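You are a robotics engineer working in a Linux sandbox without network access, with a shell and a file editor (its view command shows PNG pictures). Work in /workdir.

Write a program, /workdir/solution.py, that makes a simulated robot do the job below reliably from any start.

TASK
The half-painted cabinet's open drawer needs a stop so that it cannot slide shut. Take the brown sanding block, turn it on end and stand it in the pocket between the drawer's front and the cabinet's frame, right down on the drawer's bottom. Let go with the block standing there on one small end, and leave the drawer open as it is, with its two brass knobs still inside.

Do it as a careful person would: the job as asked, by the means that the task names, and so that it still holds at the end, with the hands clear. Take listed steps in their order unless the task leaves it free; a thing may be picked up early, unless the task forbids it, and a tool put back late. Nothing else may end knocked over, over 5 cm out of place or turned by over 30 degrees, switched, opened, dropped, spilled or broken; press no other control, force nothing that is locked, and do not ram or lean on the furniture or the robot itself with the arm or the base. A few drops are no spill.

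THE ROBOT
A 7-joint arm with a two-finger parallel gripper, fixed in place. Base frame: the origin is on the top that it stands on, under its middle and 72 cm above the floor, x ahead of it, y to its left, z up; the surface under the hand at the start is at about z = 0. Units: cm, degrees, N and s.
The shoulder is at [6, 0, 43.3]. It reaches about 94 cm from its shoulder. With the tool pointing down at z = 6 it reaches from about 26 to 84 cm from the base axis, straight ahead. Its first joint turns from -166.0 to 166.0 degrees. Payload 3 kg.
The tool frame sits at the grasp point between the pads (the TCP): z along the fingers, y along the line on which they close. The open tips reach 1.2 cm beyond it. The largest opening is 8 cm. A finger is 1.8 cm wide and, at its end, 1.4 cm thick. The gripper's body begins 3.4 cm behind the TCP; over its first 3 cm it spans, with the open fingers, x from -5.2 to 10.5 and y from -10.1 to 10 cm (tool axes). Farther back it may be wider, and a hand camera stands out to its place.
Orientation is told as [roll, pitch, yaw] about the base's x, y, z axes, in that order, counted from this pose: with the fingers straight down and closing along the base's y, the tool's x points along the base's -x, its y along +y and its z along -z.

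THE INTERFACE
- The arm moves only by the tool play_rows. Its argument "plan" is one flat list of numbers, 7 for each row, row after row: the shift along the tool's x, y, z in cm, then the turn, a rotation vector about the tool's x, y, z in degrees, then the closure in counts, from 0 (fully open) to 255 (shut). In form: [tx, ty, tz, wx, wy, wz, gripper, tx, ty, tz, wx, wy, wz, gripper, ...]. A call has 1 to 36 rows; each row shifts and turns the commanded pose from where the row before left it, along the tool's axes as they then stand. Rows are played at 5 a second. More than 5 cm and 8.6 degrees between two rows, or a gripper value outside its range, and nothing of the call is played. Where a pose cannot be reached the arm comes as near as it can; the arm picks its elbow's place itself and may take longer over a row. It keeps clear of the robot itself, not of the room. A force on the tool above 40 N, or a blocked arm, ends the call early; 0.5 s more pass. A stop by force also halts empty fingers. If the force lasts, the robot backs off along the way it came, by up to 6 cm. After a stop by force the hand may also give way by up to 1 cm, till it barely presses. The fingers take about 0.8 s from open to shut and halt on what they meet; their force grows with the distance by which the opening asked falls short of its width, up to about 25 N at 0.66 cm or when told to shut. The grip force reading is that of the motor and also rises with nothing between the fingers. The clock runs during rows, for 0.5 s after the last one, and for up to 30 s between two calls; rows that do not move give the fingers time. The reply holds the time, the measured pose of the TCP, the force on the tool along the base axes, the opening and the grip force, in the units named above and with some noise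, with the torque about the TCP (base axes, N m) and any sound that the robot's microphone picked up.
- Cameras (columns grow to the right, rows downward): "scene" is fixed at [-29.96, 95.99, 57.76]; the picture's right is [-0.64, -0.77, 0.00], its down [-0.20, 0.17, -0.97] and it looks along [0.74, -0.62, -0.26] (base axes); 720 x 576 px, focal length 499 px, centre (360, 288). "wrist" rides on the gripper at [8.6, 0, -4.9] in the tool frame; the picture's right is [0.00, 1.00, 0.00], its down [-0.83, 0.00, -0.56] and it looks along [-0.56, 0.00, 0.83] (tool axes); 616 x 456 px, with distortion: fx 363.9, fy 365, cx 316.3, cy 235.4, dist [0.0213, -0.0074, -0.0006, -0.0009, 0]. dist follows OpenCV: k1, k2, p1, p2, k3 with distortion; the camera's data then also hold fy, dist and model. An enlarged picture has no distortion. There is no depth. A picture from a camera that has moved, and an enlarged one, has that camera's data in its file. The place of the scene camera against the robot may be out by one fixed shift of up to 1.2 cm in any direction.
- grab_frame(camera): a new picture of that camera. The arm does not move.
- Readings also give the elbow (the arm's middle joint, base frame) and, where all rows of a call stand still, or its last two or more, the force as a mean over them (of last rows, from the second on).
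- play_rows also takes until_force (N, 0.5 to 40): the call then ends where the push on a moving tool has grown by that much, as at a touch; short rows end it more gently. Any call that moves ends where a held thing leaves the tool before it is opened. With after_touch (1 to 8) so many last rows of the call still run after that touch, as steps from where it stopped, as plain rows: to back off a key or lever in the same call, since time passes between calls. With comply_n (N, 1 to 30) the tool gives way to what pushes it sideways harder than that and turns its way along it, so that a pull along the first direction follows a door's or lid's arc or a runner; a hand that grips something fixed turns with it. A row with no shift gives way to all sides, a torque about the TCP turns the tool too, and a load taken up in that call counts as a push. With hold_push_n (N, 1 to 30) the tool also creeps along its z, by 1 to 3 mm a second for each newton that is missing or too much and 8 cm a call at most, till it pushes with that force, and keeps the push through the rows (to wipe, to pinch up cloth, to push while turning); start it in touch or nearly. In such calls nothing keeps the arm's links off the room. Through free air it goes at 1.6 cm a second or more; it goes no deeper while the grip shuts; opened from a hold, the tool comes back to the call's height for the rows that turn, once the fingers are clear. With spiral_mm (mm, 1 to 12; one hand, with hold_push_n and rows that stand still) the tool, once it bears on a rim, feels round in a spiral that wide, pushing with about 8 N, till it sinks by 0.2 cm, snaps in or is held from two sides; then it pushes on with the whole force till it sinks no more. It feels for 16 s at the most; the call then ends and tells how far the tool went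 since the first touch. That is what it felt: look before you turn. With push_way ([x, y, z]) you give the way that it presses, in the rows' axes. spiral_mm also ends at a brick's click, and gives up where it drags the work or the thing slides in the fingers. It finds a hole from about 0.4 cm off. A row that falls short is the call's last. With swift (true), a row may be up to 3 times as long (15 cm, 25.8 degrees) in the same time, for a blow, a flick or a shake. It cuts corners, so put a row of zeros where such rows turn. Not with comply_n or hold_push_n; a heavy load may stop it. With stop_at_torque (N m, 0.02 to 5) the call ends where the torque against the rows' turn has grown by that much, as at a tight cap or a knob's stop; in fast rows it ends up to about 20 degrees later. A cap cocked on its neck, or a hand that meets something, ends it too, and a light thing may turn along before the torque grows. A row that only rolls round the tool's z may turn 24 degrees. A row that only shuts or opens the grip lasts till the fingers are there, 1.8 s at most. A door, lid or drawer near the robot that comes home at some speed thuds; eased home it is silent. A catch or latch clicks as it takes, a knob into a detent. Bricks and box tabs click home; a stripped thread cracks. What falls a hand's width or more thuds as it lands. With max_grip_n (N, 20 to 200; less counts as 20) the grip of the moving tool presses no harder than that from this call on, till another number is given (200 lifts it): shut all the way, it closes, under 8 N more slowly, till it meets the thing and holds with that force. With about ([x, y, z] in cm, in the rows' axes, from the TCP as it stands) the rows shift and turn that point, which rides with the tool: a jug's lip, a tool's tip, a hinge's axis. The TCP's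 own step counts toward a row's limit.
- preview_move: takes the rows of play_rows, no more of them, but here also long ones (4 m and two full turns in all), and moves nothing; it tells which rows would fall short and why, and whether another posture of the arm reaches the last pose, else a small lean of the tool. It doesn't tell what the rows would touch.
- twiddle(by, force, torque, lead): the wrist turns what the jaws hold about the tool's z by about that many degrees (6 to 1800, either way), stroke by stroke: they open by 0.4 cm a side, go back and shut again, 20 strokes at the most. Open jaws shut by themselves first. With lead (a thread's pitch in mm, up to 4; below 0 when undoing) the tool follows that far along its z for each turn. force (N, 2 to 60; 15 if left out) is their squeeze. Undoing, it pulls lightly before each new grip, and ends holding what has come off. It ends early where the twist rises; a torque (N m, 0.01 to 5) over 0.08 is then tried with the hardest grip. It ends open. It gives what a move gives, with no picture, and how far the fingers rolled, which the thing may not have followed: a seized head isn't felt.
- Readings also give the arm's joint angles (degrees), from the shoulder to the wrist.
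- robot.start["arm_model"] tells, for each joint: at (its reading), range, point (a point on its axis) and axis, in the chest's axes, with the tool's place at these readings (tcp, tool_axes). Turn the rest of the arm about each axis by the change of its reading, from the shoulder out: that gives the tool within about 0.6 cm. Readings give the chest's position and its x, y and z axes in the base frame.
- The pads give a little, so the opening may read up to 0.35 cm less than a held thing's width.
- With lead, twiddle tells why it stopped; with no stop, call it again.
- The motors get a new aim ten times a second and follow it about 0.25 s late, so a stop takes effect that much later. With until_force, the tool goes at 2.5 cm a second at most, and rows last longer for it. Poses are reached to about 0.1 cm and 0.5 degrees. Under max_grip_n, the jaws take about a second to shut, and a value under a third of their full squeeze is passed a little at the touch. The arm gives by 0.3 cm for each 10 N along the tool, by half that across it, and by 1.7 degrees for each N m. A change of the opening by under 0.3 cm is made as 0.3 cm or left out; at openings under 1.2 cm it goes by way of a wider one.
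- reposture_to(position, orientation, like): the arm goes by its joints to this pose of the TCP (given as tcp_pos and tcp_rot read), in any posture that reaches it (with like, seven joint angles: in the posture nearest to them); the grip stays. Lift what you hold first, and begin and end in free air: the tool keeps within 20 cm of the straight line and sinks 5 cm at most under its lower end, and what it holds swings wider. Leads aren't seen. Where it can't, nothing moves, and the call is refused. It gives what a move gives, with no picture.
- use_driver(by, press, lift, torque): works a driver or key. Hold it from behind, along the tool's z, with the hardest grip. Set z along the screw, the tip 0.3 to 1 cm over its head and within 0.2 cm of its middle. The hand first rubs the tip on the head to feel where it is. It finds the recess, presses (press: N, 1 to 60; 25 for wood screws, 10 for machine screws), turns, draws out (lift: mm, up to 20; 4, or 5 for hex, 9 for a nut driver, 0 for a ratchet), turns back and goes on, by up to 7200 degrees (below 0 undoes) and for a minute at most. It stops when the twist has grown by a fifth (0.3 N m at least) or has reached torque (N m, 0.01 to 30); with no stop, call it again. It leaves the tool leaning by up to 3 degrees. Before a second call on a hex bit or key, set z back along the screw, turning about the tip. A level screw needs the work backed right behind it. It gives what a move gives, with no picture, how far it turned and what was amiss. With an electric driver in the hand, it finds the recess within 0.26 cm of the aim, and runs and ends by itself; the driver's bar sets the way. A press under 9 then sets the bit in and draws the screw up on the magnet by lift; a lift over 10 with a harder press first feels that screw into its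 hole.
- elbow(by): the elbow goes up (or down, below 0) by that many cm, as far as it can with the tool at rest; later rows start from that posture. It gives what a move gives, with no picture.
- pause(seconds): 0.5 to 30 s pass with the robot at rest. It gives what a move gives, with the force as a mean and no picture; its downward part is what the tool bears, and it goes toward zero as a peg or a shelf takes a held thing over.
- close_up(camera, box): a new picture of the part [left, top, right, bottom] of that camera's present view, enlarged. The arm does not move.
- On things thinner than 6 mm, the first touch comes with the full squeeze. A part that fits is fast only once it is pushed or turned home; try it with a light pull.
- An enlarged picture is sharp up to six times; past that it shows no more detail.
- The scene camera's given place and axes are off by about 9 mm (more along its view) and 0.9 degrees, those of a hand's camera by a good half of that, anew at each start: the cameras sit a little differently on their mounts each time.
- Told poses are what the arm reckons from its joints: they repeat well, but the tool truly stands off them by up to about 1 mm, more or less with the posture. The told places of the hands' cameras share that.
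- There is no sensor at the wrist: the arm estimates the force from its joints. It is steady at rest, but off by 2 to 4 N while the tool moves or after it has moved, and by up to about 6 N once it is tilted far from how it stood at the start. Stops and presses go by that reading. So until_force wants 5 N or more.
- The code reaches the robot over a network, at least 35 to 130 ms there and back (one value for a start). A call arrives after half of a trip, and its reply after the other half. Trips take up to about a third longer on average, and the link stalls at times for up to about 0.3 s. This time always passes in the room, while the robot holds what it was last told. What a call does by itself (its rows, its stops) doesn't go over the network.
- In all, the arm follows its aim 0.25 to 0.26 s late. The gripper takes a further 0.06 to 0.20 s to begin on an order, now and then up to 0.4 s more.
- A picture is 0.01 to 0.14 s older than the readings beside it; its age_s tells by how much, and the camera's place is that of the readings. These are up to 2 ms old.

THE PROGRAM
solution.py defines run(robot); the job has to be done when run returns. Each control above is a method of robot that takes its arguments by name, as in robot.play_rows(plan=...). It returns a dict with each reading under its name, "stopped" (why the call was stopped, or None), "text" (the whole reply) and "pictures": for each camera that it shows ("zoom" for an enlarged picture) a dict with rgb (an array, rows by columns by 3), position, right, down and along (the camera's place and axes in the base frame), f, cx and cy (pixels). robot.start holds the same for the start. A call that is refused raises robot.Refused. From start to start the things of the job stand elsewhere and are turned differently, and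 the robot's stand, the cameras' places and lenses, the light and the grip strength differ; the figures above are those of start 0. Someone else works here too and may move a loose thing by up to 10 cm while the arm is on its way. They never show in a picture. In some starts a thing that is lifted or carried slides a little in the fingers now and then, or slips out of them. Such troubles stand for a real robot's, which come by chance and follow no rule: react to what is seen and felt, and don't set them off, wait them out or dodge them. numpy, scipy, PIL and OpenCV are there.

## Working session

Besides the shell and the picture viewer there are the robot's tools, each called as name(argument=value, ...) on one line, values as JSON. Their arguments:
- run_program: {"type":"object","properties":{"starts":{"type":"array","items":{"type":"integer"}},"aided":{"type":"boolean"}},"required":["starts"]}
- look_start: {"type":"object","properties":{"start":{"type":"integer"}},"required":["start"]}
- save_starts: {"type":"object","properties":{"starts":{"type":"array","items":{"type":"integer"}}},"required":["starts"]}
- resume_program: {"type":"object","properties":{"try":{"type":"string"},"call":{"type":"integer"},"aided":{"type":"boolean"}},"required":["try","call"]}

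Start 0 reads:
clock: 0.0
tcp_pos: [42.65, 21.86, 71.55]
tcp_rot: [0.0, 0.0, 0.0]
ft_force: [0.0, 0.0, 0.0]
wrist_torque: [0.0, 0.0, 0.0]
opening: 7.99
grasp_force: 0.1
joint angles: [25.0, -17.9, 4.5, 95.4, 1.4, 102.4, 29.5]
elbow: [4.0, -0.22, 75.91]
chest position: [-0.02, -0.0, 43.31]
chest axes: [[1.0, -0.0002, 0.0], [0.0002, 1.0, 0.0], [0.0, 0.0, 1.0]]
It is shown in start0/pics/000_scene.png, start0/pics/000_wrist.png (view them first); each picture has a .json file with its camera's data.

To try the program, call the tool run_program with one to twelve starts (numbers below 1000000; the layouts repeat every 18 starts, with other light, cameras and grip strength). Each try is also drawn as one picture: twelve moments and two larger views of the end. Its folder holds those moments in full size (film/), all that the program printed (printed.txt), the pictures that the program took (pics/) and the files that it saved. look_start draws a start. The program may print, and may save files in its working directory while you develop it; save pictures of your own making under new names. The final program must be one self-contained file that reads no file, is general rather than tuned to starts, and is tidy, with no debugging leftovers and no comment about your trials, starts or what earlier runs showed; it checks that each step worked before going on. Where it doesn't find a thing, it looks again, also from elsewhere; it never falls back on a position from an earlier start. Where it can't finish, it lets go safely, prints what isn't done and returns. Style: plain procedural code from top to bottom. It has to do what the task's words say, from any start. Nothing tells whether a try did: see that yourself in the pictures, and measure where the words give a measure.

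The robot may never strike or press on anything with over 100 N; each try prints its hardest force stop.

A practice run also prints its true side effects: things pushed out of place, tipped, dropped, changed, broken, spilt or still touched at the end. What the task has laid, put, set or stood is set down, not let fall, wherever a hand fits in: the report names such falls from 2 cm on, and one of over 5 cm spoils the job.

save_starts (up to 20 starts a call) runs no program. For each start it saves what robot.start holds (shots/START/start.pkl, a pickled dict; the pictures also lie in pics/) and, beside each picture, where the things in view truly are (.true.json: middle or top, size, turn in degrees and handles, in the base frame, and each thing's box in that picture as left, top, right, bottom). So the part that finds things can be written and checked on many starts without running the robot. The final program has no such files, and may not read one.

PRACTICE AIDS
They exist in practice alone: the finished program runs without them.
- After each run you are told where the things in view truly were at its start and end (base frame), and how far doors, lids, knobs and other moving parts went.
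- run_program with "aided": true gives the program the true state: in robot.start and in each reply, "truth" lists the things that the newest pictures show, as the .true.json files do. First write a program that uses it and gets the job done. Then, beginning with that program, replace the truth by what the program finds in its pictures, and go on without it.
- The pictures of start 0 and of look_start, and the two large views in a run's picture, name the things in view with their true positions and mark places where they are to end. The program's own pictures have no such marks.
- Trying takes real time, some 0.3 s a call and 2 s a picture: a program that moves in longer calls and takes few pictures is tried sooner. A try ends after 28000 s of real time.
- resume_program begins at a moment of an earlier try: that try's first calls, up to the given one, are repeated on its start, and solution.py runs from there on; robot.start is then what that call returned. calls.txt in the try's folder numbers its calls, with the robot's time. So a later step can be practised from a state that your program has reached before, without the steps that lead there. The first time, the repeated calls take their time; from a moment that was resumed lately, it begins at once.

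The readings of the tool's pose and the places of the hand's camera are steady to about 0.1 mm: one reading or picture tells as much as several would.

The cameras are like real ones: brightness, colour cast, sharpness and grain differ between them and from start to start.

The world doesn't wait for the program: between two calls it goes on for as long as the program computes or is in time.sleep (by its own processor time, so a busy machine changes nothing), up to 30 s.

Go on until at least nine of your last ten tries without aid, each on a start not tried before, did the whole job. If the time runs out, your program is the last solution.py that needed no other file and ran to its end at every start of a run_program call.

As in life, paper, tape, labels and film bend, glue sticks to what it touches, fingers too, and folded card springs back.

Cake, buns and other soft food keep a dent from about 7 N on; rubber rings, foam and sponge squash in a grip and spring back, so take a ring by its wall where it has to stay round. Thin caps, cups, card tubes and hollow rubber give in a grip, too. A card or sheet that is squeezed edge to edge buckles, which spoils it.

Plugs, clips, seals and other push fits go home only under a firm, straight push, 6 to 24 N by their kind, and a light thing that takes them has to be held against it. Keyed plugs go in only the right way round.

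```bash
cd /workdir; ls -laR . | head -50; cat start0/pics/*.json
```

```text
.:
total 16
drwxr-xr-x  4 agent agent 4096 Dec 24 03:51 .
drwxr-xr-x 22 root  root  4096 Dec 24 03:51 ..
drwxr-xr-x  2 agent agent 4096 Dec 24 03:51 pics
drwxr-xr-x  3 agent agent 4096 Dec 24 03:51 start0

./pics:
total 8
drwxr-xr-x 2 agent agent 4096 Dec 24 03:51 .
drwxr-xr-x 4 agent agent 4096 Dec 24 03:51 ..

./start0:
total 12
drwxr-xr-x 3 agent agent 4096 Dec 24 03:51 .
drwxr-xr-x 4 agent agent 4096 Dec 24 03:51 ..
drwxr-xr-x 2 agent agent 4096 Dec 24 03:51 pics

./start0/pics:
total 940
drwxr-xr-x 2 agent agent   4096 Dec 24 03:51 .
drwxr-xr-x 3 agent agent   4096 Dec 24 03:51 ..
-rw-r--r-- 1 agent agent    196 Jan  1  1970 000_scene.json
-rw-r--r-- 1 agent agent 602444 Jan  1  1970 000_scene.png
-rw-r--r-- 1 agent agent    272 Jan  1  1970 000_wrist.json
-rw-r--r-- 1 agent agent 337083 Jan  1  1970 000_wrist.png
{"position": [-29.96, 95.99, 57.76], "right": [-0.6416, -0.767, 0.0], "down": [-0.2006, 0.1678, -0.9652], "along": [0.7404, -0.6193, -0.2615], "f": 498.9, "cx": 360.0, "cy": 288.0, "age_s": 0.075}{"position": [34.06, 21.86, 76.5], "right": [-0.0002, 1.0, 0.0007], "down": [0.8272, -0.0003, 0.5619], "along": [0.5619, 0.0007, -0.8272], "f": 363.9, "cx": 316.3, "cy": 235.4, "fy": 365.0, "dist": [0.0213, -0.0074, -0.0006, -0.0009, 0], "model": "radial", "age_s": 0.023}
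```

View /workdir/start0/pics/000_scene.png

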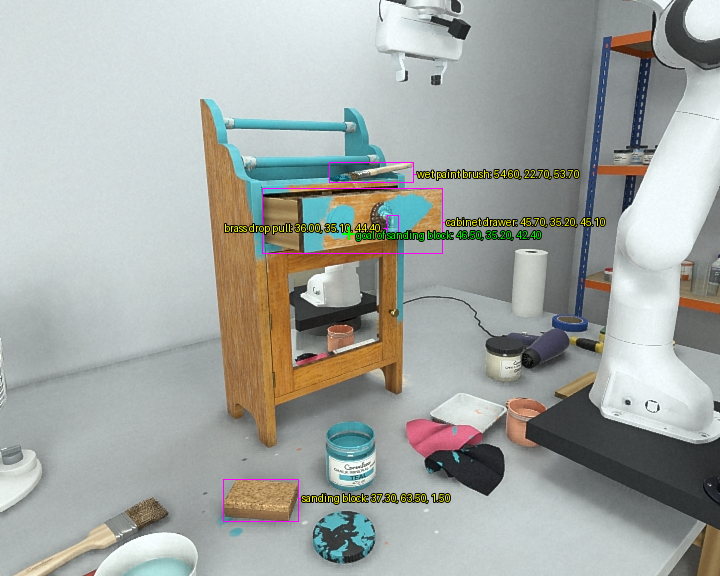

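View /workdir/start0/pics/000_wrist.png

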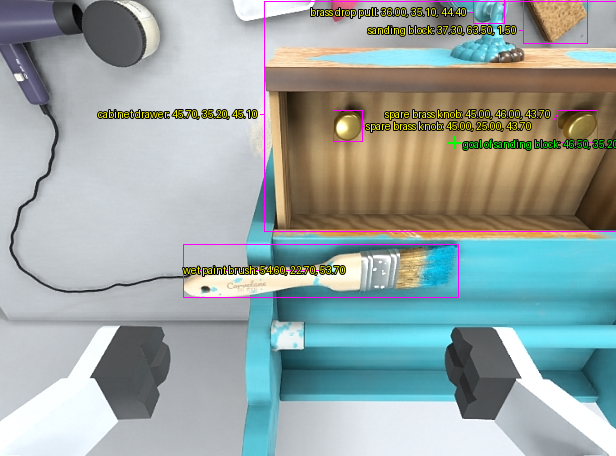

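save_starts(starts=[0,1,2,3,4,5,6,7,8,9,10,11,12,13,14,15,16,17])

```text
shots/0: start.pkl, pics/000_scene.true.json, pics/000_wrist.true.json
shots/1: start.pkl, pics/000_scene.true.json, pics/000_wrist.true.json
shots/2: start.pkl, pics/000_scene.true.json, pics/000_wrist.true.json
shots/3: start.pkl, pics/000_scene.true.json, pics/000_wrist.true.json
shots/4: start.pkl, pics/000_scene.true.json, pics/000_wrist.true.json
shots/5: start.pkl, pics/000_scene.true.json, pics/000_wrist.true.json
shots/6: start.pkl, pics/000_scene.true.json, pics/000_wrist.true.json
shots/7: start.pkl, pics/000_scene.true.json, pics/000_wrist.true.json
shots/8: start.pkl, pics/000_scene.true.json, pics/000_wrist.true.json
shots/9: start.pkl, pics/000_scene.true.json, pics/000_wrist.true.json
shots/10: start.pkl, pics/000_scene.true.json, pics/000_wrist.true.json
shots/11: start.pkl, pics/000_scene.true.json, pics/000_wrist.true.json
shots/12: start.pkl, pics/000_scene.true.json, pics/000_wrist.true.json
shots/13: start.pkl, pics/000_scene.true.json, pics/000_wrist.true.json
shots/14: start.pkl, pics/000_scene.true.json, pics/000_wrist.true.json
shots/15: start.pkl, pics/000_scene.true.json, pics/000_wrist.true.json
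shots/16: start.pkl, pics/000_scene.true.json, pics/000_wrist.true.json
shots/17: start.pkl, pics/000_scene.true.json, pics/000_wrist.true.json
```

```bash
cd /workdir; ls -R shots/0; cat shots/0/pics/*.true.json; python3 -c "
import pickle
d=pickle.load(open('shots/0/start.pkl','rb'))
for k,v in d.items():
    if k=='pictures':
        for c,p in v.items(): print(c,{a:(b if a!='rgb' else b.shape) for a,b in p.items()})
    else: print(k,v)
"; nproc; free -g; python3 -c "import cv2,scipy,numpy;print(cv2.__version__,scipy.__version__,numpy.__version__)"; pip list 2>/dev/null
```

```text
shots/0:
pics
start.pkl

shots/0/pics:
000_scene.json
000_scene.png
000_scene.true.json
000_wrist.json
000_wrist.png
000_wrist.true.json
{"time_s": 0.0, "things": [{"name": "sanding block", "centre": [37.3, 63.5, 1.5], "size": [11.0, 6.2, 3.0], "yaw": -136.0, "tilt": 0, "foot_top_z": [0.0, 3.0], "box": [223, 479, 298, 521]}, {"name": "drawer", "top": [46.5, 35.2, 42.4], "size": [30.0, 10.4], "yaw": -90.0}, {"name": "wet paint brush", "centre": [54.6, 22.7, 53.7], "size": [22.8, 4.3, 1.4], "yaw": 91.0, "tilt": 7, "foot_top_z": [51.7, 55.6], "box": [329, 162, 413, 182]}, {"name": "spare brass knob", "centre": [45.0, 25.0, 43.7], "size": [2.7, 2.7, 2.6], "yaw": -90.0, "tilt": 0, "foot_top_z": [42.4, 45.0]}, {"name": "cabinet drawer", "centre": [45.7, 35.2, 45.1], "handles": [[36.6, 35.1, 46.5]], "moves": "slides", "axis": [-1.0, 0.0, 0.0], "now": 13.0, "shut_open": [0.0, 13.0], "box": [262, 188, 442, 253]}, {"name": "brass drop pull", "centre": [36.0, 35.1, 44.4], "moves": "turns", "axis": [0.0, 1.0, 0.0], "pivot": [36.0, 35.1, 46.5], "now": 0.0, "shut_open": [0.0, 150.0], "box": [387, 215, 398, 236]}, {"name": "spare brass knob", "centre": [45.0, 46.0, 43.7], "size": [2.7, 2.7, 2.6], "yaw":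 -90.0, "tilt": 0, "foot_top_z": [42.4, 45.0]}]}{"time_s": 0.0, "things": [{"name": "sanding block", "centre": [37.3, 63.5, 1.5], "size": [11.0, 6.2, 3.0], "yaw": -136.0, "tilt": 0, "foot_top_z": [0.0, 3.0], "box": [523, -1, 587, 43]}, {"name": "drawer", "top": [46.5, 35.2, 42.4], "size": [30.0, 10.4], "yaw": -90.0}, {"name": "wet paint brush", "centre": [54.6, 22.7, 53.7], "size": [22.8, 4.3, 1.4], "yaw": 91.0, "tilt": 7, "foot_top_z": [51.7, 55.6], "box": [183, 244, 458, 297]}, {"name": "spare brass knob", "centre": [45.0, 25.0, 43.7], "size": [2.7, 2.7, 2.6], "yaw": -90.0, "tilt": 0, "foot_top_z": [42.4, 45.0], "box": [333, 110, 362, 141]}, {"name": "cabinet drawer", "centre": [45.7, 35.2, 45.1], "handles": [[36.6, 35.1, 46.5]], "moves": "slides", "axis": [-1.0, 0.0, 0.0], "now": 13.0, "shut_open": [0.0, 13.0], "box": [264, 1, 635, 231]}, {"name": "brass drop pull", "centre": [36.0, 35.1, 44.4], "moves": "turns", "axis": [0.0, 1.0, 0.0], "pivot": [36.0, 35.1, 46.5], "now": 0.0, "shut_open": [0.0, 150.0], "box": [473, -1, 504, 23]}, {"name": "spare brass knob", "centre": [45.0, 46.0, 43.7], "size": [2.7, 2.7, 2.6], "yaw": -90.0, "tilt": 0, "foot_top_z": [42.4, 45.0], "box": [557, 110, 597, 142]}]}stopped None
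text clock: 0.0
tcp_pos: [42.65, 21.86, 71.55]
tcp_rot: [0.0, 0.0, 0.0]
ft_force: [0.0, 0.0, 0.0]
wrist_torque: [0.0, 0.0, 0.0]
opening: 7.99
grasp_force: 0.1
joint angles: [25.0, -17.9, 4.5, 95.4, 1.4, 102.4, 29.5]
elbow: [4.0, -0.22, 75.91]
chest position: [-0.02, -0.0, 43.31]
chest axes: [[1.0, -0.0002, 0.0], [0.0002, 1.0, 0.0], [0.0, 0.0, 1.0]]
clock 0.0
tcp_pos [42.65, 21.86, 71.55]
tcp_rot [0.0, 0.0, 0.0]
ft_force [0.0, 0.0, 0.0]
wrist_torque [0.0, 0.0, 0.0]
opening 7.99
grasp_force 0.1
joint angles [25.0, -17.9, 4.5, 95.4, 1.4, 102.4, 29.5]
elbow [4.0, -0.22, 75.91]
chest position [-0.02, -0.0, 43.31]
chest axes [[1.0, -0.0002, 0.0], [0.0002, 1.0, 0.0], [0.0, 0.0, 1.0]]
scene {'position': array([-29.96,  95.99,  57.76]), 'right': array([-0.6416, -0.767 ,  0.    ]), 'down': array([-0.2006,  0.1678, -0.9652]), 'along': array([ 0.7404, -0.6193, -0.2615]), 'f': 498.9, 'cx': 360.0, 'cy': 288.0, 'age_s': 0.075, 'rgb': (576, 720, 3)}
wrist {'position': array([34.06, 21.86, 76.5 ]), 'right': array([-2.e-04,  1.e+00,  7.e-04]), 'down': array([ 8.272e-01, -3.000e-04,  5.619e-01]), 'along': array([ 5.619e-01,  7.000e-04, -8.272e-01]), 'f': 363.9, 'cx': 316.3, 'cy': 235.4, 'fy': 365.0, 'dist': array([ 0.0213, -0.0074, -0.0006, -0.0009,  0.    ]), 'model': 'radial', 'age_s': 0.023, 'rgb': (456, 616, 3)}
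arm_model {'at': [24.95, -17.93, 4.46, 95.4, 1.41, 102.44, 29.49], 'range': [[-164.0, 164.0], [-99.0, 99.0], [-164.0, 164.0], [6.0, 174.0], [-164.0, 164.0], [-33.0, 179.0], [-209.0, 119.0]], 'point': [[6.0, 0.0, 0.0], [6.0, 0.0, 0.0], [-2.82, -4.1, 30.07], [4.0, -0.22, 32.6], [34.99, 17.54, 48.95], [34.99, 17.54, 48.95], [42.65, 21.87, 38.26]], 'axis': [[0.0, 0.0, 1.0], [-0.4219, 0.9067, 0.0], [-0.2791, -0.1299, 0.9514], [-0.4876, 0.8727, -0.0239], [0.8498, 0.4807, 0.216], [-0.4924, 0.8704, 0.0001], [0.0005, 0.0004, -1.0]], 'slides': [False, False, False, False, False, False, False], 'tcp': [42.66, 21.88, 28.26], 'tool_axes': [[-1.0, -0.0001, -0.0005], [-0.0001, 1.0, 0.0004], [0.0005, 0.0004, -1.0]]}
2
               total        used        free      shared  buff/cache   available
Mem:               3           0           3           0           0           3
Swap:              0           0           0
4.12.0 1.16.1 2.3.5
```

```bash
cd /workdir; cat > summ.py <<'E'
import json,pickle,sys,numpy as np
for s in map(int,sys.argv[1:]):
    d=pickle.load(open(f'shots/{s}/start.pkl','rb'))
    print('==',s,'tcp',d['tcp_pos'],d['tcp_rot'],'q',d['joint angles'],'scene',d['pictures']['scene']['position'],d['pictures']['scene']['along'],d['pictures']['scene']['f'], d['chest position'])
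    seen={}
    for c in('scene','wrist'):
        for t in json.load(open(f'shots/{s}/pics/000_{c}.true.json'))['things']:
            k=(t['name'],str(t.get('centre')))
            seen.setdefault(k,[t,[]])
            if 'box' in t: seen[k][1].append(c[0])
    for (n,_),(t,c) in seen.items():
        print('  ',n,{k:v for k,v in t.items() if k not in('name','box','moves','shut_open','pivot')},c)
E
python3 summ.py $(seq 0 17)
python3 -c "
from PIL import Image
for c,(w,h) in (('scene',(720,576)),('wrist',(616,456))):
  for k in range(3):
    M=Image.new('RGB',(w*3,h*2))
    for i in range(6):
        M.paste(Image.open(f'shots/{k*6+i}/pics/000_{c}.png'),((i%3)*w,(i//3)*h))
    M.save(f'pics/m_{c}{k}.png')
"
```

```text
== 0 tcp [42.65, 21.86, 71.55] [0.0, 0.0, 0.0] q [25.0, -17.9, 4.5, 95.4, 1.4, 102.4, 29.5] scene [-29.96  95.99  57.76] [ 0.7404 -0.6193 -0.2615] 498.9 [-0.02, -0.0, 43.31]
   sanding block {'centre': [37.3, 63.5, 1.5], 'size': [11.0, 6.2, 3.0], 'yaw': -136.0, 'tilt': 0, 'foot_top_z': [0.0, 3.0]} ['s', 'w']
   drawer {'top': [46.5, 35.2, 42.4], 'size': [30.0, 10.4], 'yaw': -90.0} []
   wet paint brush {'centre': [54.6, 22.7, 53.7], 'size': [22.8, 4.3, 1.4], 'yaw': 91.0, 'tilt': 7, 'foot_top_z': [51.7, 55.6]} ['s', 'w']
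   spare brass knob {'centre': [45.0, 25.0, 43.7], 'size': [2.7, 2.7, 2.6], 'yaw': -90.0, 'tilt': 0, 'foot_top_z': [42.4, 45.0]} ['w']
   cabinet drawer {'centre': [45.7, 35.2, 45.1], 'handles': [[36.6, 35.1, 46.5]], 'axis': [-1.0, 0.0, 0.0], 'now': 13.0} ['s', 'w']
   brass drop pull {'centre': [36.0, 35.1, 44.4], 'axis': [0.0, 1.0, 0.0], 'now': 0.0} ['s', 'w']
   spare brass knob {'centre': [45.0, 46.0, 43.7], 'size': [2.7, 2.7, 2.6], 'yaw': -90.0, 'tilt': 0, 'foot_top_z': [42.4, 45.0]} ['w']
== 1 tcp [19.99, -41.36, 65.18] [0.0, 0.0, 0.0] q [-66.9, -20.2, -3.5, 107.4, -1.2, 92.7, -70.2] scene [100.89  11.85  61.68] [-0.7849 -0.5388 -0.3059] 486.3 [0.01, 0.0, 43.3]
   sanding block {'centre': [52.8, -40.7, 1.5], 'size': [11.0, 6.2, 3.0], 'yaw': 150.0, 'tilt': 0, 'foot_top_z': [0.0, 3.0]} ['s']
   drawer {'top': [25.2, -46.5, 42.4], 'size': [30.0, 10.4], 'yaw': 180.0} []
   wet paint brush {'centre': [12.7, -54.6, 53.7], 'size': [22.8, 4.3, 1.4], 'yaw': 1.0, 'tilt': 7, 'foot_top_z': [51.7, 55.6]} ['s', 'w']
   cabinet drawer {'centre': [25.2, -45.7, 45.1], 'handles': [[25.1, -36.6, 46.5]], 'axis': [0.0, 1.0, 0.0], 'now': 13.0} ['s', 'w']
   brass drop pull {'centre': [25.1, -36.0, 44.4], 'axis': [1.0, 0.0, 0.0], 'now': 0.0} ['s', 'w']
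   spare brass knob {'centre': [15.0, -45.0, 43.7], 'size': [2.7, 2.7, 2.6], 'yaw': 180.0, 'tilt': 0, 'foot_top_z': [42.4, 45.0]} ['w']
   spare brass knob {'centre': [36.0, -45.0, 43.7], 'size': [2.7, 2.7, 2.6], 'yaw': 180.0, 'tilt': 0, 'foot_top_z': [42.4, 45.0]} ['w']
   mirrored cabinet {'centre': [25.2, -61.5, 34.1], 'size': [37.7, 19.0, 68.1], 'yaw': 180.0, 'tilt': 0, 'foot_top_z': [0.0, 68.1]} ['s', 'w']
   mirror door {'centre': [25.2, -52.9, 25.1], 'handles': [[10.6, -50.3, 22.0]], 'axis': [0.0, 0.0, -1.0], 'now': 0.0} ['s']
== 2 tcp [35.94, -16.26, 65.42] [0.0, 0.1, 0.0] q [-12.1, -37.0, -10.4, 119.7, -6.3, 96.9, -21.2] scene [94.67 74.68 66.51] [-0.4371 -0.8197 -0.3702] 464.2 [-0.01, 0.01, 43.32]
   sanding block {'centre': [74.6, 14.6, 1.5], 'size': [11.0, 6.2, 3.0], 'yaw': 110.0, 'tilt': 0, 'foot_top_z': [0.0, 3.0]} ['s', 'w']
   drawer {'top': [54.3, -11.5, 42.4], 'size': [30.0, 10.4], 'yaw': -135.0} []
   wet paint brush {'centre': [51.1, -26.1, 53.7], 'size': [22.8, 4.3, 1.4], 'yaw': 46.0, 'tilt': 7, 'foot_top_z': [51.7, 55.6]} ['s', 'w']
   spare brass knob {'centre': [46.0, -17.7, 43.7], 'size': [2.7, 2.7, 2.6], 'yaw': -135.0, 'tilt': 0, 'foot_top_z': [42.4, 45.0]} ['w']
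   brass drop pull {'centre': [46.7, -4.1, 44.4], 'axis': [0.71, 0.71, 0.0], 'now': 0.0} ['s', 'w']
   cabinet drawer {'centre': [53.7, -10.9, 45.1], 'handles': [[47.2, -4.6, 46.5]], 'axis': [-0.71, 0.71, 0.0], 'now': 13.0} ['s', 'w']
   spare brass knob {'centre': [60.8, -2.8, 43.7], 'size': [2.7, 2.7, 2.6], 'yaw': -135.0, 'tilt': 0, 'foot_top_z': [42.4, 45.0]} ['w']
   mirrored cabinet {'centre': [64.9, -22.1, 34.1], 'size': [37.7, 19.0, 68.1], 'yaw': -135.0, 'tilt': 0, 'foot_top_z': [0.0, 68.1]} ['s', 'w']
== 3 tcp [4.75, 40.78, 73.65] [0.0, 0.0, 0.0] q [62.2, -21.2, 21.0, 93.2, 7.8, 106.6, 84.1] scene [-18.28 108.84  62.59] [ 0.5199 -0.8025 -0.2927] 490.0 [0.0, 0.01, 43.27]
   sanding block {'centre': [39.4, 59.7, 1.5], 'size': [11.0, 6.2, 3.0], 'yaw': -48.0, 'tilt': 0, 'foot_top_z': [0.0, 3.0]} ['s', 'w']
   brass drop pull {'centre': [36.0, 30.1, 44.4], 'axis': [0.0, 1.0, 0.0], 'now': 0.0} ['s', 'w']
== 4 tcp [54.83, 0.78, 67.22] [0.0, 0.0, 0.0] q [1.1, -9.9, -0.2, 94.2, 0.0, 95.8, 1.0] scene [-38.5   65.4   63.43] [ 0.8489 -0.4332 -0.303 ] 510.9 [0.01, -0.02, 43.3]
   sanding block {'centre': [36.0, 49.1, 1.5], 'size': [11.0, 6.2, 3.0], 'yaw': -156.0, 'tilt': 0, 'foot_top_z': [0.0, 3.0]} ['s']
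   wet paint brush {'centre': [54.6, 12.7, 53.7], 'size': [22.8, 4.3, 1.4], 'yaw': 91.0, 'tilt': 7, 'foot_top_z': [51.7, 55.6]} ['s', 'w']
   spare brass knob {'centre': [45.0, 15.0, 43.7], 'size': [2.7, 2.7, 2.6], 'yaw': -90.0, 'tilt': 0, 'foot_top_z': [42.4, 45.0]} ['w']
   cabinet drawer {'centre': [45.7, 25.2, 45.1], 'handles': [[36.6, 25.1, 46.5]], 'axis': [-1.0, 0.0, 0.0], 'now': 13.0} ['s', 'w']
   brass drop pull {'centre': [36.0, 25.1, 44.4], 'axis': [0.0, 1.0, 0.0], 'now': 0.0} ['s']
   mirrored cabinet {'centre': [61.5, 25.2, 34.1], 'size': [37.7, 19.0, 68.1], 'yaw': -90.0, 'tilt': 0, 'foot_top_z': [0.0, 68.1]} ['s', 'w']
== 5 tcp [42.03, 35.09, 67.94] [0.0, 0.0, 0.1] q [39.2, -6.9, 4.5, 89.7, 0.5, 97.1, 43.8] scene [26.16 81.47 63.73] [ 0.2687 -0.9238 -0.2728] 573.3 [-0.01, -0.02, 43.27]
   sanding block {'centre': [53.7, 4.7, 1.5], 'size': [11.0, 6.2, 3.0], 'yaw': 121.0, 'tilt': 0, 'foot_top_z': [0.0, 3.0]} ['s', 'w']
== 6 tcp [15.11, 0.24, 49.75] [-0.4, 39.4, -1.2] q [0.2, -60.6, 0.0, 154.9, 0.6, 125.0, 1.4] scene [109.55  55.77  63.31] [-0.7135 -0.6153 -0.3351] 463.0 [-0.0, -0.02, 43.31]
   sanding block {'centre': [66.6, 9.8, 1.5], 'size': [11.0, 6.2, 3.0], 'yaw': -175.0, 'tilt': 0, 'foot_top_z': [0.0, 3.0]} ['s']
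   brass drop pull {'centre': [43.2, -7.7, 44.4], 'axis': [0.71, 0.71, 0.0], 'now': 0.0} ['s']
   cabinet drawer {'centre': [50.1, -14.4, 45.1], 'handles': [[43.6, -8.1, 46.5]], 'axis': [-0.71, 0.71, 0.0], 'now': 13.0} ['s']
   wet paint brush {'centre': [47.6, -29.6, 53.7], 'size': [22.8, 4.3, 1.4], 'yaw': 46.0, 'tilt': 7, 'foot_top_z': [51.7, 55.6]} ['s']
== 7 tcp [46.63, -1.78, 63.53] [-0.1, 0.0, 0.1] q [-0.3, -25.9, -1.6, 114.9, -0.8, 91.0, -1.8] scene [68.13 82.5  70.69] [-0.158  -0.9044 -0.3964] 482.1 [-0.01, -0.01, 43.29]
   sanding block {'centre': [74.7, 14.2, 1.5], 'size': [11.0, 6.2, 3.0], 'yaw': 9.0, 'tilt': 0, 'foot_top_z': [0.0, 3.0]} ['s', 'w']
   drawer {'top': [54.3, -11.5, 42.4], 'size': [30.0, 10.4], 'yaw': -135.0} []
   brass drop pull {'centre': [46.7, -4.1, 44.4], 'axis': [0.71, 0.71, 0.0], 'now': 0.0} ['s', 'w']
   cabinet drawer {'centre': [53.7, -10.9, 45.1], 'handles': [[47.2, -4.6, 46.5]], 'axis': [-0.71, 0.71, 0.0], 'now': 13.0} ['s', 'w']
   spare brass knob {'centre': [60.8, -2.8, 43.7], 'size': [2.7, 2.7, 2.6], 'yaw': -135.0, 'tilt': 0, 'foot_top_z': [42.4, 45.0]} ['w']
   spare brass knob {'centre': [46.0, -17.7, 43.7], 'size': [2.7, 2.7, 2.6], 'yaw': -135.0, 'tilt': 0, 'foot_top_z': [42.4, 45.0]} ['w']
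   wet paint brush {'centre': [51.1, -26.1, 53.7], 'size': [22.8, 4.3, 1.4], 'yaw': 46.0, 'tilt': 7, 'foot_top_z': [51.7, 55.6]} ['s', 'w']
   mirrored cabinet {'centre': [64.9, -22.1, 34.1], 'size': [37.7, 19.0, 68.1], 'yaw': -135.0, 'tilt': 0, 'foot_top_z': [0.0, 68.1]} ['s', 'w']
   mirror door {'centre': [58.7, -16.1, 25.1], 'handles': [[46.6, -24.5, 22.0]], 'axis': [0.0, 0.0, -1.0], 'now': 0.0} ['s']
== 8 tcp [15.13, 0.23, 49.74] [-0.4, 39.4, -1.2] q [0.2, -60.5, 0.0, 154.9, 0.6, 125.0, 1.4] scene [66.05 84.34 59.33] [-0.2516 -0.9286 -0.2728] 508.5 [-0.0, 0.01, 43.32]
   sanding block {'centre': [68.8, 7.6, 1.5], 'size': [11.0, 6.2, 3.0], 'yaw': 10.0, 'tilt': 0, 'foot_top_z': [0.0, 3.0]} ['s']
   brass drop pull {'centre': [43.2, -7.7, 44.4], 'axis': [0.71, 0.71, 0.0], 'now': 0.0} ['s']
   cabinet drawer {'centre': [50.1, -14.4, 45.1], 'handles': [[43.6, -8.1, 46.5]], 'axis': [-0.71, 0.71, 0.0], 'now': 13.0} ['s']
   wet paint brush {'centre': [47.6, -29.6, 53.7], 'size': [22.8, 4.3, 1.4], 'yaw': 46.0, 'tilt': 7, 'foot_top_z': [51.7, 55.6]} ['s']
== 9 tcp [10.88, -36.33, 71.45] [-0.1, 0.0, 0.0] q [-72.1, -28.2, -6.6, 104.3, -3.3, 103.7, -78.8] scene [-51.46 -45.17  57.86] [ 0.9787  0.0949 -0.182 ] 575.3 [-0.0, 0.01, 43.32]
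   sanding block {'centre': [40.8, -34.5, 1.5], 'size': [11.0, 6.2, 3.0], 'yaw': -39.0, 'tilt': 0, 'foot_top_z': [0.0, 3.0]} ['s', 'w']
   brass drop pull {'centre': [36.0, -59.9, 44.4], 'axis': [0.0, 1.0, 0.0], 'now': 0.0} ['s', 'w']
== 10 tcp [8.22, 50.07, 64.42] [-0.1, 0.0, 0.0] q [65.9, -9.6, 19.2, 97.3, 3.2, 91.8, 84.9] scene [-27.57  94.85  60.61] [ 0.6716 -0.683  -0.2872] 508.0 [-0.01, 0.01, 43.29]
   sanding block {'centre': [35.7, 55.2, 1.5], 'size': [11.0, 6.2, 3.0], 'yaw': -156.0, 'tilt': 0, 'foot_top_z': [0.0, 3.0]} ['s', 'w']
   brass drop pull {'centre': [36.0, 25.1, 44.4], 'axis': [0.0, 1.0, 0.0], 'now': 0.0} ['s']
== 11 tcp [34.52, 35.61, 64.68] [0.0, 0.0, 0.0] q [48.8, -16.9, 2.1, 105.1, 0.6, 91.8, 50.8] scene [ 30.71 120.41  73.17] [ 0.0341 -0.8986 -0.4374] 459.3 [-0.01, -0.01, 43.29]
   sanding block {'centre': [36.4, 62.3, 1.5], 'size': [11.0, 6.2, 3.0], 'yaw': -94.0, 'tilt': 0, 'foot_top_z': [0.0, 3.0]} ['s', 'w']
   brass drop pull {'centre': [36.0, 30.1, 44.4], 'axis': [0.0, 1.0, 0.0], 'now': 0.0} ['s', 'w']
   cabinet drawer {'centre': [45.7, 30.2, 45.1], 'handles': [[36.6, 30.1, 46.5]], 'axis': [-1.0, 0.0, 0.0], 'now': 13.0} ['s', 'w']
   spare brass knob {'centre': [45.0, 41.0, 43.7], 'size': [2.7, 2.7, 2.6], 'yaw': -90.0, 'tilt': 0, 'foot_top_z': [42.4, 45.0]} ['w']
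   spare brass knob {'centre': [45.0, 20.0, 43.7], 'size': [2.7, 2.7, 2.6], 'yaw': -90.0, 'tilt': 0, 'foot_top_z': [42.4, 45.0]} ['s', 'w']
   wet paint brush {'centre': [54.6, 17.7, 53.7], 'size': [22.8, 4.3, 1.4], 'yaw': 91.0, 'tilt': 7, 'foot_top_z': [51.7, 55.6]} ['s', 'w']
   mirrored cabinet {'centre': [61.5, 30.2, 34.1], 'size': [37.7, 19.0, 68.1], 'yaw': -90.0, 'tilt': 0, 'foot_top_z': [0.0, 68.1]} ['s', 'w']
   mirror door {'centre': [52.9, 30.2, 25.1], 'handles': [[50.3, 15.6, 22.0]], 'axis': [0.0, 0.0, -1.0], 'now': 0.0} ['s', 'w']
== 12 tcp [47.24, -21.81, 70.12] [0.0, 0.0, 0.0] q [-19.0, -12.1, -7.4, 91.8, -1.6, 100.2, -26.5] scene [100.21  72.07  66.83] [-0.5019 -0.7793 -0.3752] 461.8 [0.0, 0.01, 43.31]
   sanding block {'centre': [73.5, 15.0, 1.5], 'size': [11.0, 6.2, 3.0], 'yaw': -103.0, 'tilt': 0, 'foot_top_z': [0.0, 3.0]} ['s']
   drawer {'top': [54.3, -11.5, 42.4], 'size': [30.0, 10.4], 'yaw': -135.0} []
   wet paint brush {'centre': [51.1, -26.1, 53.7], 'size': [22.8, 4.3, 1.4], 'yaw': 46.0, 'tilt': 7, 'foot_top_z': [51.7, 55.6]} ['s', 'w']
   spare brass knob {'centre': [46.0, -17.7, 43.7], 'size': [2.7, 2.7, 2.6], 'yaw': -135.0, 'tilt': 0, 'foot_top_z': [42.4, 45.0]} ['w']
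   cabinet drawer {'centre': [53.7, -10.9, 45.1], 'handles': [[47.2, -4.6, 46.5]], 'axis': [-0.71, 0.71, 0.0], 'now': 13.0} ['s', 'w']
   brass drop pull {'centre': [46.7, -4.1, 44.4], 'axis': [0.71, 0.71, 0.0], 'now': 0.0} ['s', 'w']
   spare brass knob {'centre': [60.8, -2.8, 43.7], 'size': [2.7, 2.7, 2.6], 'yaw': -135.0, 'tilt': 0, 'foot_top_z': [42.4, 45.0]} ['w']
   mirrored cabinet {'centre': [64.9, -22.1, 34.1], 'size': [37.7, 19.0, 68.1], 'yaw': -135.0, 'tilt': 0, 'foot_top_z': [0.0, 68.1]} ['s', 'w']
== 13 tcp [37.52, 7.41, 63.79] [0.0, 0.0, 0.1] q [9.6, -39.9, 2.3, 124.7, 1.5, 95.1, 11.4] scene [18.51 57.52 51.54] [ 0.205  -0.9561 -0.2092] 499.1 [-0.01, -0.01, 43.31]
   sanding block {'centre': [42.5, -9.4, 1.5], 'size': [11.0, 6.2, 3.0], 'yaw': 64.0, 'tilt': 0, 'foot_top_z': [0.0, 3.0]} ['s', 'w']
== 14 tcp [21.05, 50.18, 65.44] [0.0, 0.0, 0.0] q [70.3, -4.4, 2.9, 90.8, 0.2, 93.7, 73.1] scene [-83.93  34.98  57.67] [ 0.9885  0.0182 -0.1504] 791.3 [-0.0, -0.01, 43.29]
   sanding block {'centre': [42.4, 59.8, 1.5], 'size': [11.0, 6.2, 3.0], 'yaw': 44.0, 'tilt': 0, 'foot_top_z': [0.0, 3.0]} ['s', 'w']
   brass drop pull {'centre': [36.0, 30.1, 44.4], 'axis': [0.0, 1.0, 0.0], 'now': 0.0} ['s', 'w']
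   cabinet drawer {'centre': [45.7, 30.2, 45.1], 'handles': [[36.6, 30.1, 46.5]], 'axis': [-1.0, 0.0, 0.0], 'now': 13.0} ['s', 'w']
== 15 tcp [14.18, 39.73, 64.65] [0.0, 0.0, 0.0] q [71.4, -25.7, 5.1, 113.0, 2.2, 92.7, 76.2] scene [ 42.57 155.69  75.52] [-0.0962 -0.9372 -0.3354] 663.2 [0.0, -0.0, 43.31]
   sanding block {'centre': [39.0, 61.3, 1.5], 'size': [11.0, 6.2, 3.0], 'yaw': -89.0, 'tilt': 0, 'foot_top_z': [0.0, 3.0]} ['s', 'w']
   brass drop pull {'centre': [36.0, 30.1, 44.4], 'axis': [0.0, 1.0, 0.0], 'now': 0.0} ['s', 'w']
   cabinet drawer {'centre': [45.7, 30.2, 45.1], 'handles': [[36.6, 30.1, 46.5]], 'axis': [-1.0, 0.0, 0.0], 'now': 13.0} ['s', 'w']
   spare brass knob {'centre': [45.0, 20.0, 43.7], 'size': [2.7, 2.7, 2.6], 'yaw': -90.0, 'tilt': 0, 'foot_top_z': [42.4, 45.0]} ['s']
== 16 tcp [37.66, -41.35, 68.15] [0.1, 0.0, 0.0] q [-51.2, -3.3, -1.3, 85.3, 0.0, 98.1, -52.5] scene [114.71 -24.42  72.2 ] [-0.8819 -0.1554 -0.4452] 498.3 [-0.0, 0.0, 43.3]
   sanding block {'centre': [56.2, -43.2, 1.5], 'size': [11.0, 6.2, 3.0], 'yaw': -122.0, 'tilt': 0, 'foot_top_z': [0.0, 3.0]} ['s']
   drawer {'top': [30.2, -46.5, 42.4], 'size': [30.0, 10.4], 'yaw': 180.0} []
   cabinet drawer {'centre': [30.2, -45.7, 45.1], 'handles': [[30.1, -36.6, 46.5]], 'axis': [0.0, 1.0, 0.0], 'now': 13.0} ['s', 'w']
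   spare brass knob {'centre': [41.0, -45.0, 43.7], 'size': [2.7, 2.7, 2.6], 'yaw': 180.0, 'tilt': 0, 'foot_top_z': [42.4, 45.0]} ['w']
   brass drop pull {'centre': [30.1, -36.0, 44.4], 'axis': [1.0, 0.0, 0.0], 'now': 0.0} ['s', 'w']
   wet paint brush {'centre': [17.7, -54.6, 53.7], 'size': [22.8, 4.3, 1.4], 'yaw': 1.0, 'tilt': 7, 'foot_top_z': [51.7, 55.6]} ['s']
   mirrored cabinet {'centre': [30.2, -61.5, 34.1], 'size': [37.7, 19.0, 68.1], 'yaw': 180.0, 'tilt': 0, 'foot_top_z': [0.0, 68.1]} ['s', 'w']
== 17 tcp [36.73, 23.83, 71.64] [0.1, -0.1, -0.1] q [29.4, -24.4, 5.8, 101.0, 2.4, 103.2, 35.4] scene [  5.98 112.02  68.  ] [ 0.3221 -0.8648 -0.3852] 463.9 [0.01, -0.01, 43.3]
   sanding block {'centre': [37.0, 57.1, 1.5], 'size': [11.0, 6.2, 3.0], 'yaw': -152.0, 'tilt': 0, 'foot_top_z': [0.0, 3.0]} ['s', 'w']
   drawer {'top': [46.5, 25.2, 42.4], 'size': [30.0, 10.4], 'yaw': -90.0} []
   wet paint brush {'centre': [54.6, 12.7, 53.7], 'size': [22.8, 4.3, 1.4], 'yaw': 91.0, 'tilt': 7, 'foot_top_z': [51.7, 55.6]} ['s', 'w']
   brass drop pull {'centre': [36.0, 25.1, 44.4], 'axis': [0.0, 1.0, 0.0], 'now': 0.0} ['s', 'w']
   cabinet drawer {'centre': [45.7, 25.2, 45.1], 'handles': [[36.6, 25.1, 46.5]], 'axis': [-1.0, 0.0, 0.0], 'now': 13.0} ['s', 'w']
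   spare brass knob {'centre': [45.0, 15.0, 43.7], 'size': [2.7, 2.7, 2.6], 'yaw': -90.0, 'tilt': 0, 'foot_top_z': [42.4, 45.0]} ['w']
   spare brass knob {'centre': [45.0, 36.0, 43.7], 'size': [2.7, 2.7, 2.6], 'yaw': -90.0, 'tilt': 0, 'foot_top_z': [42.4, 45.0]} ['w']
```

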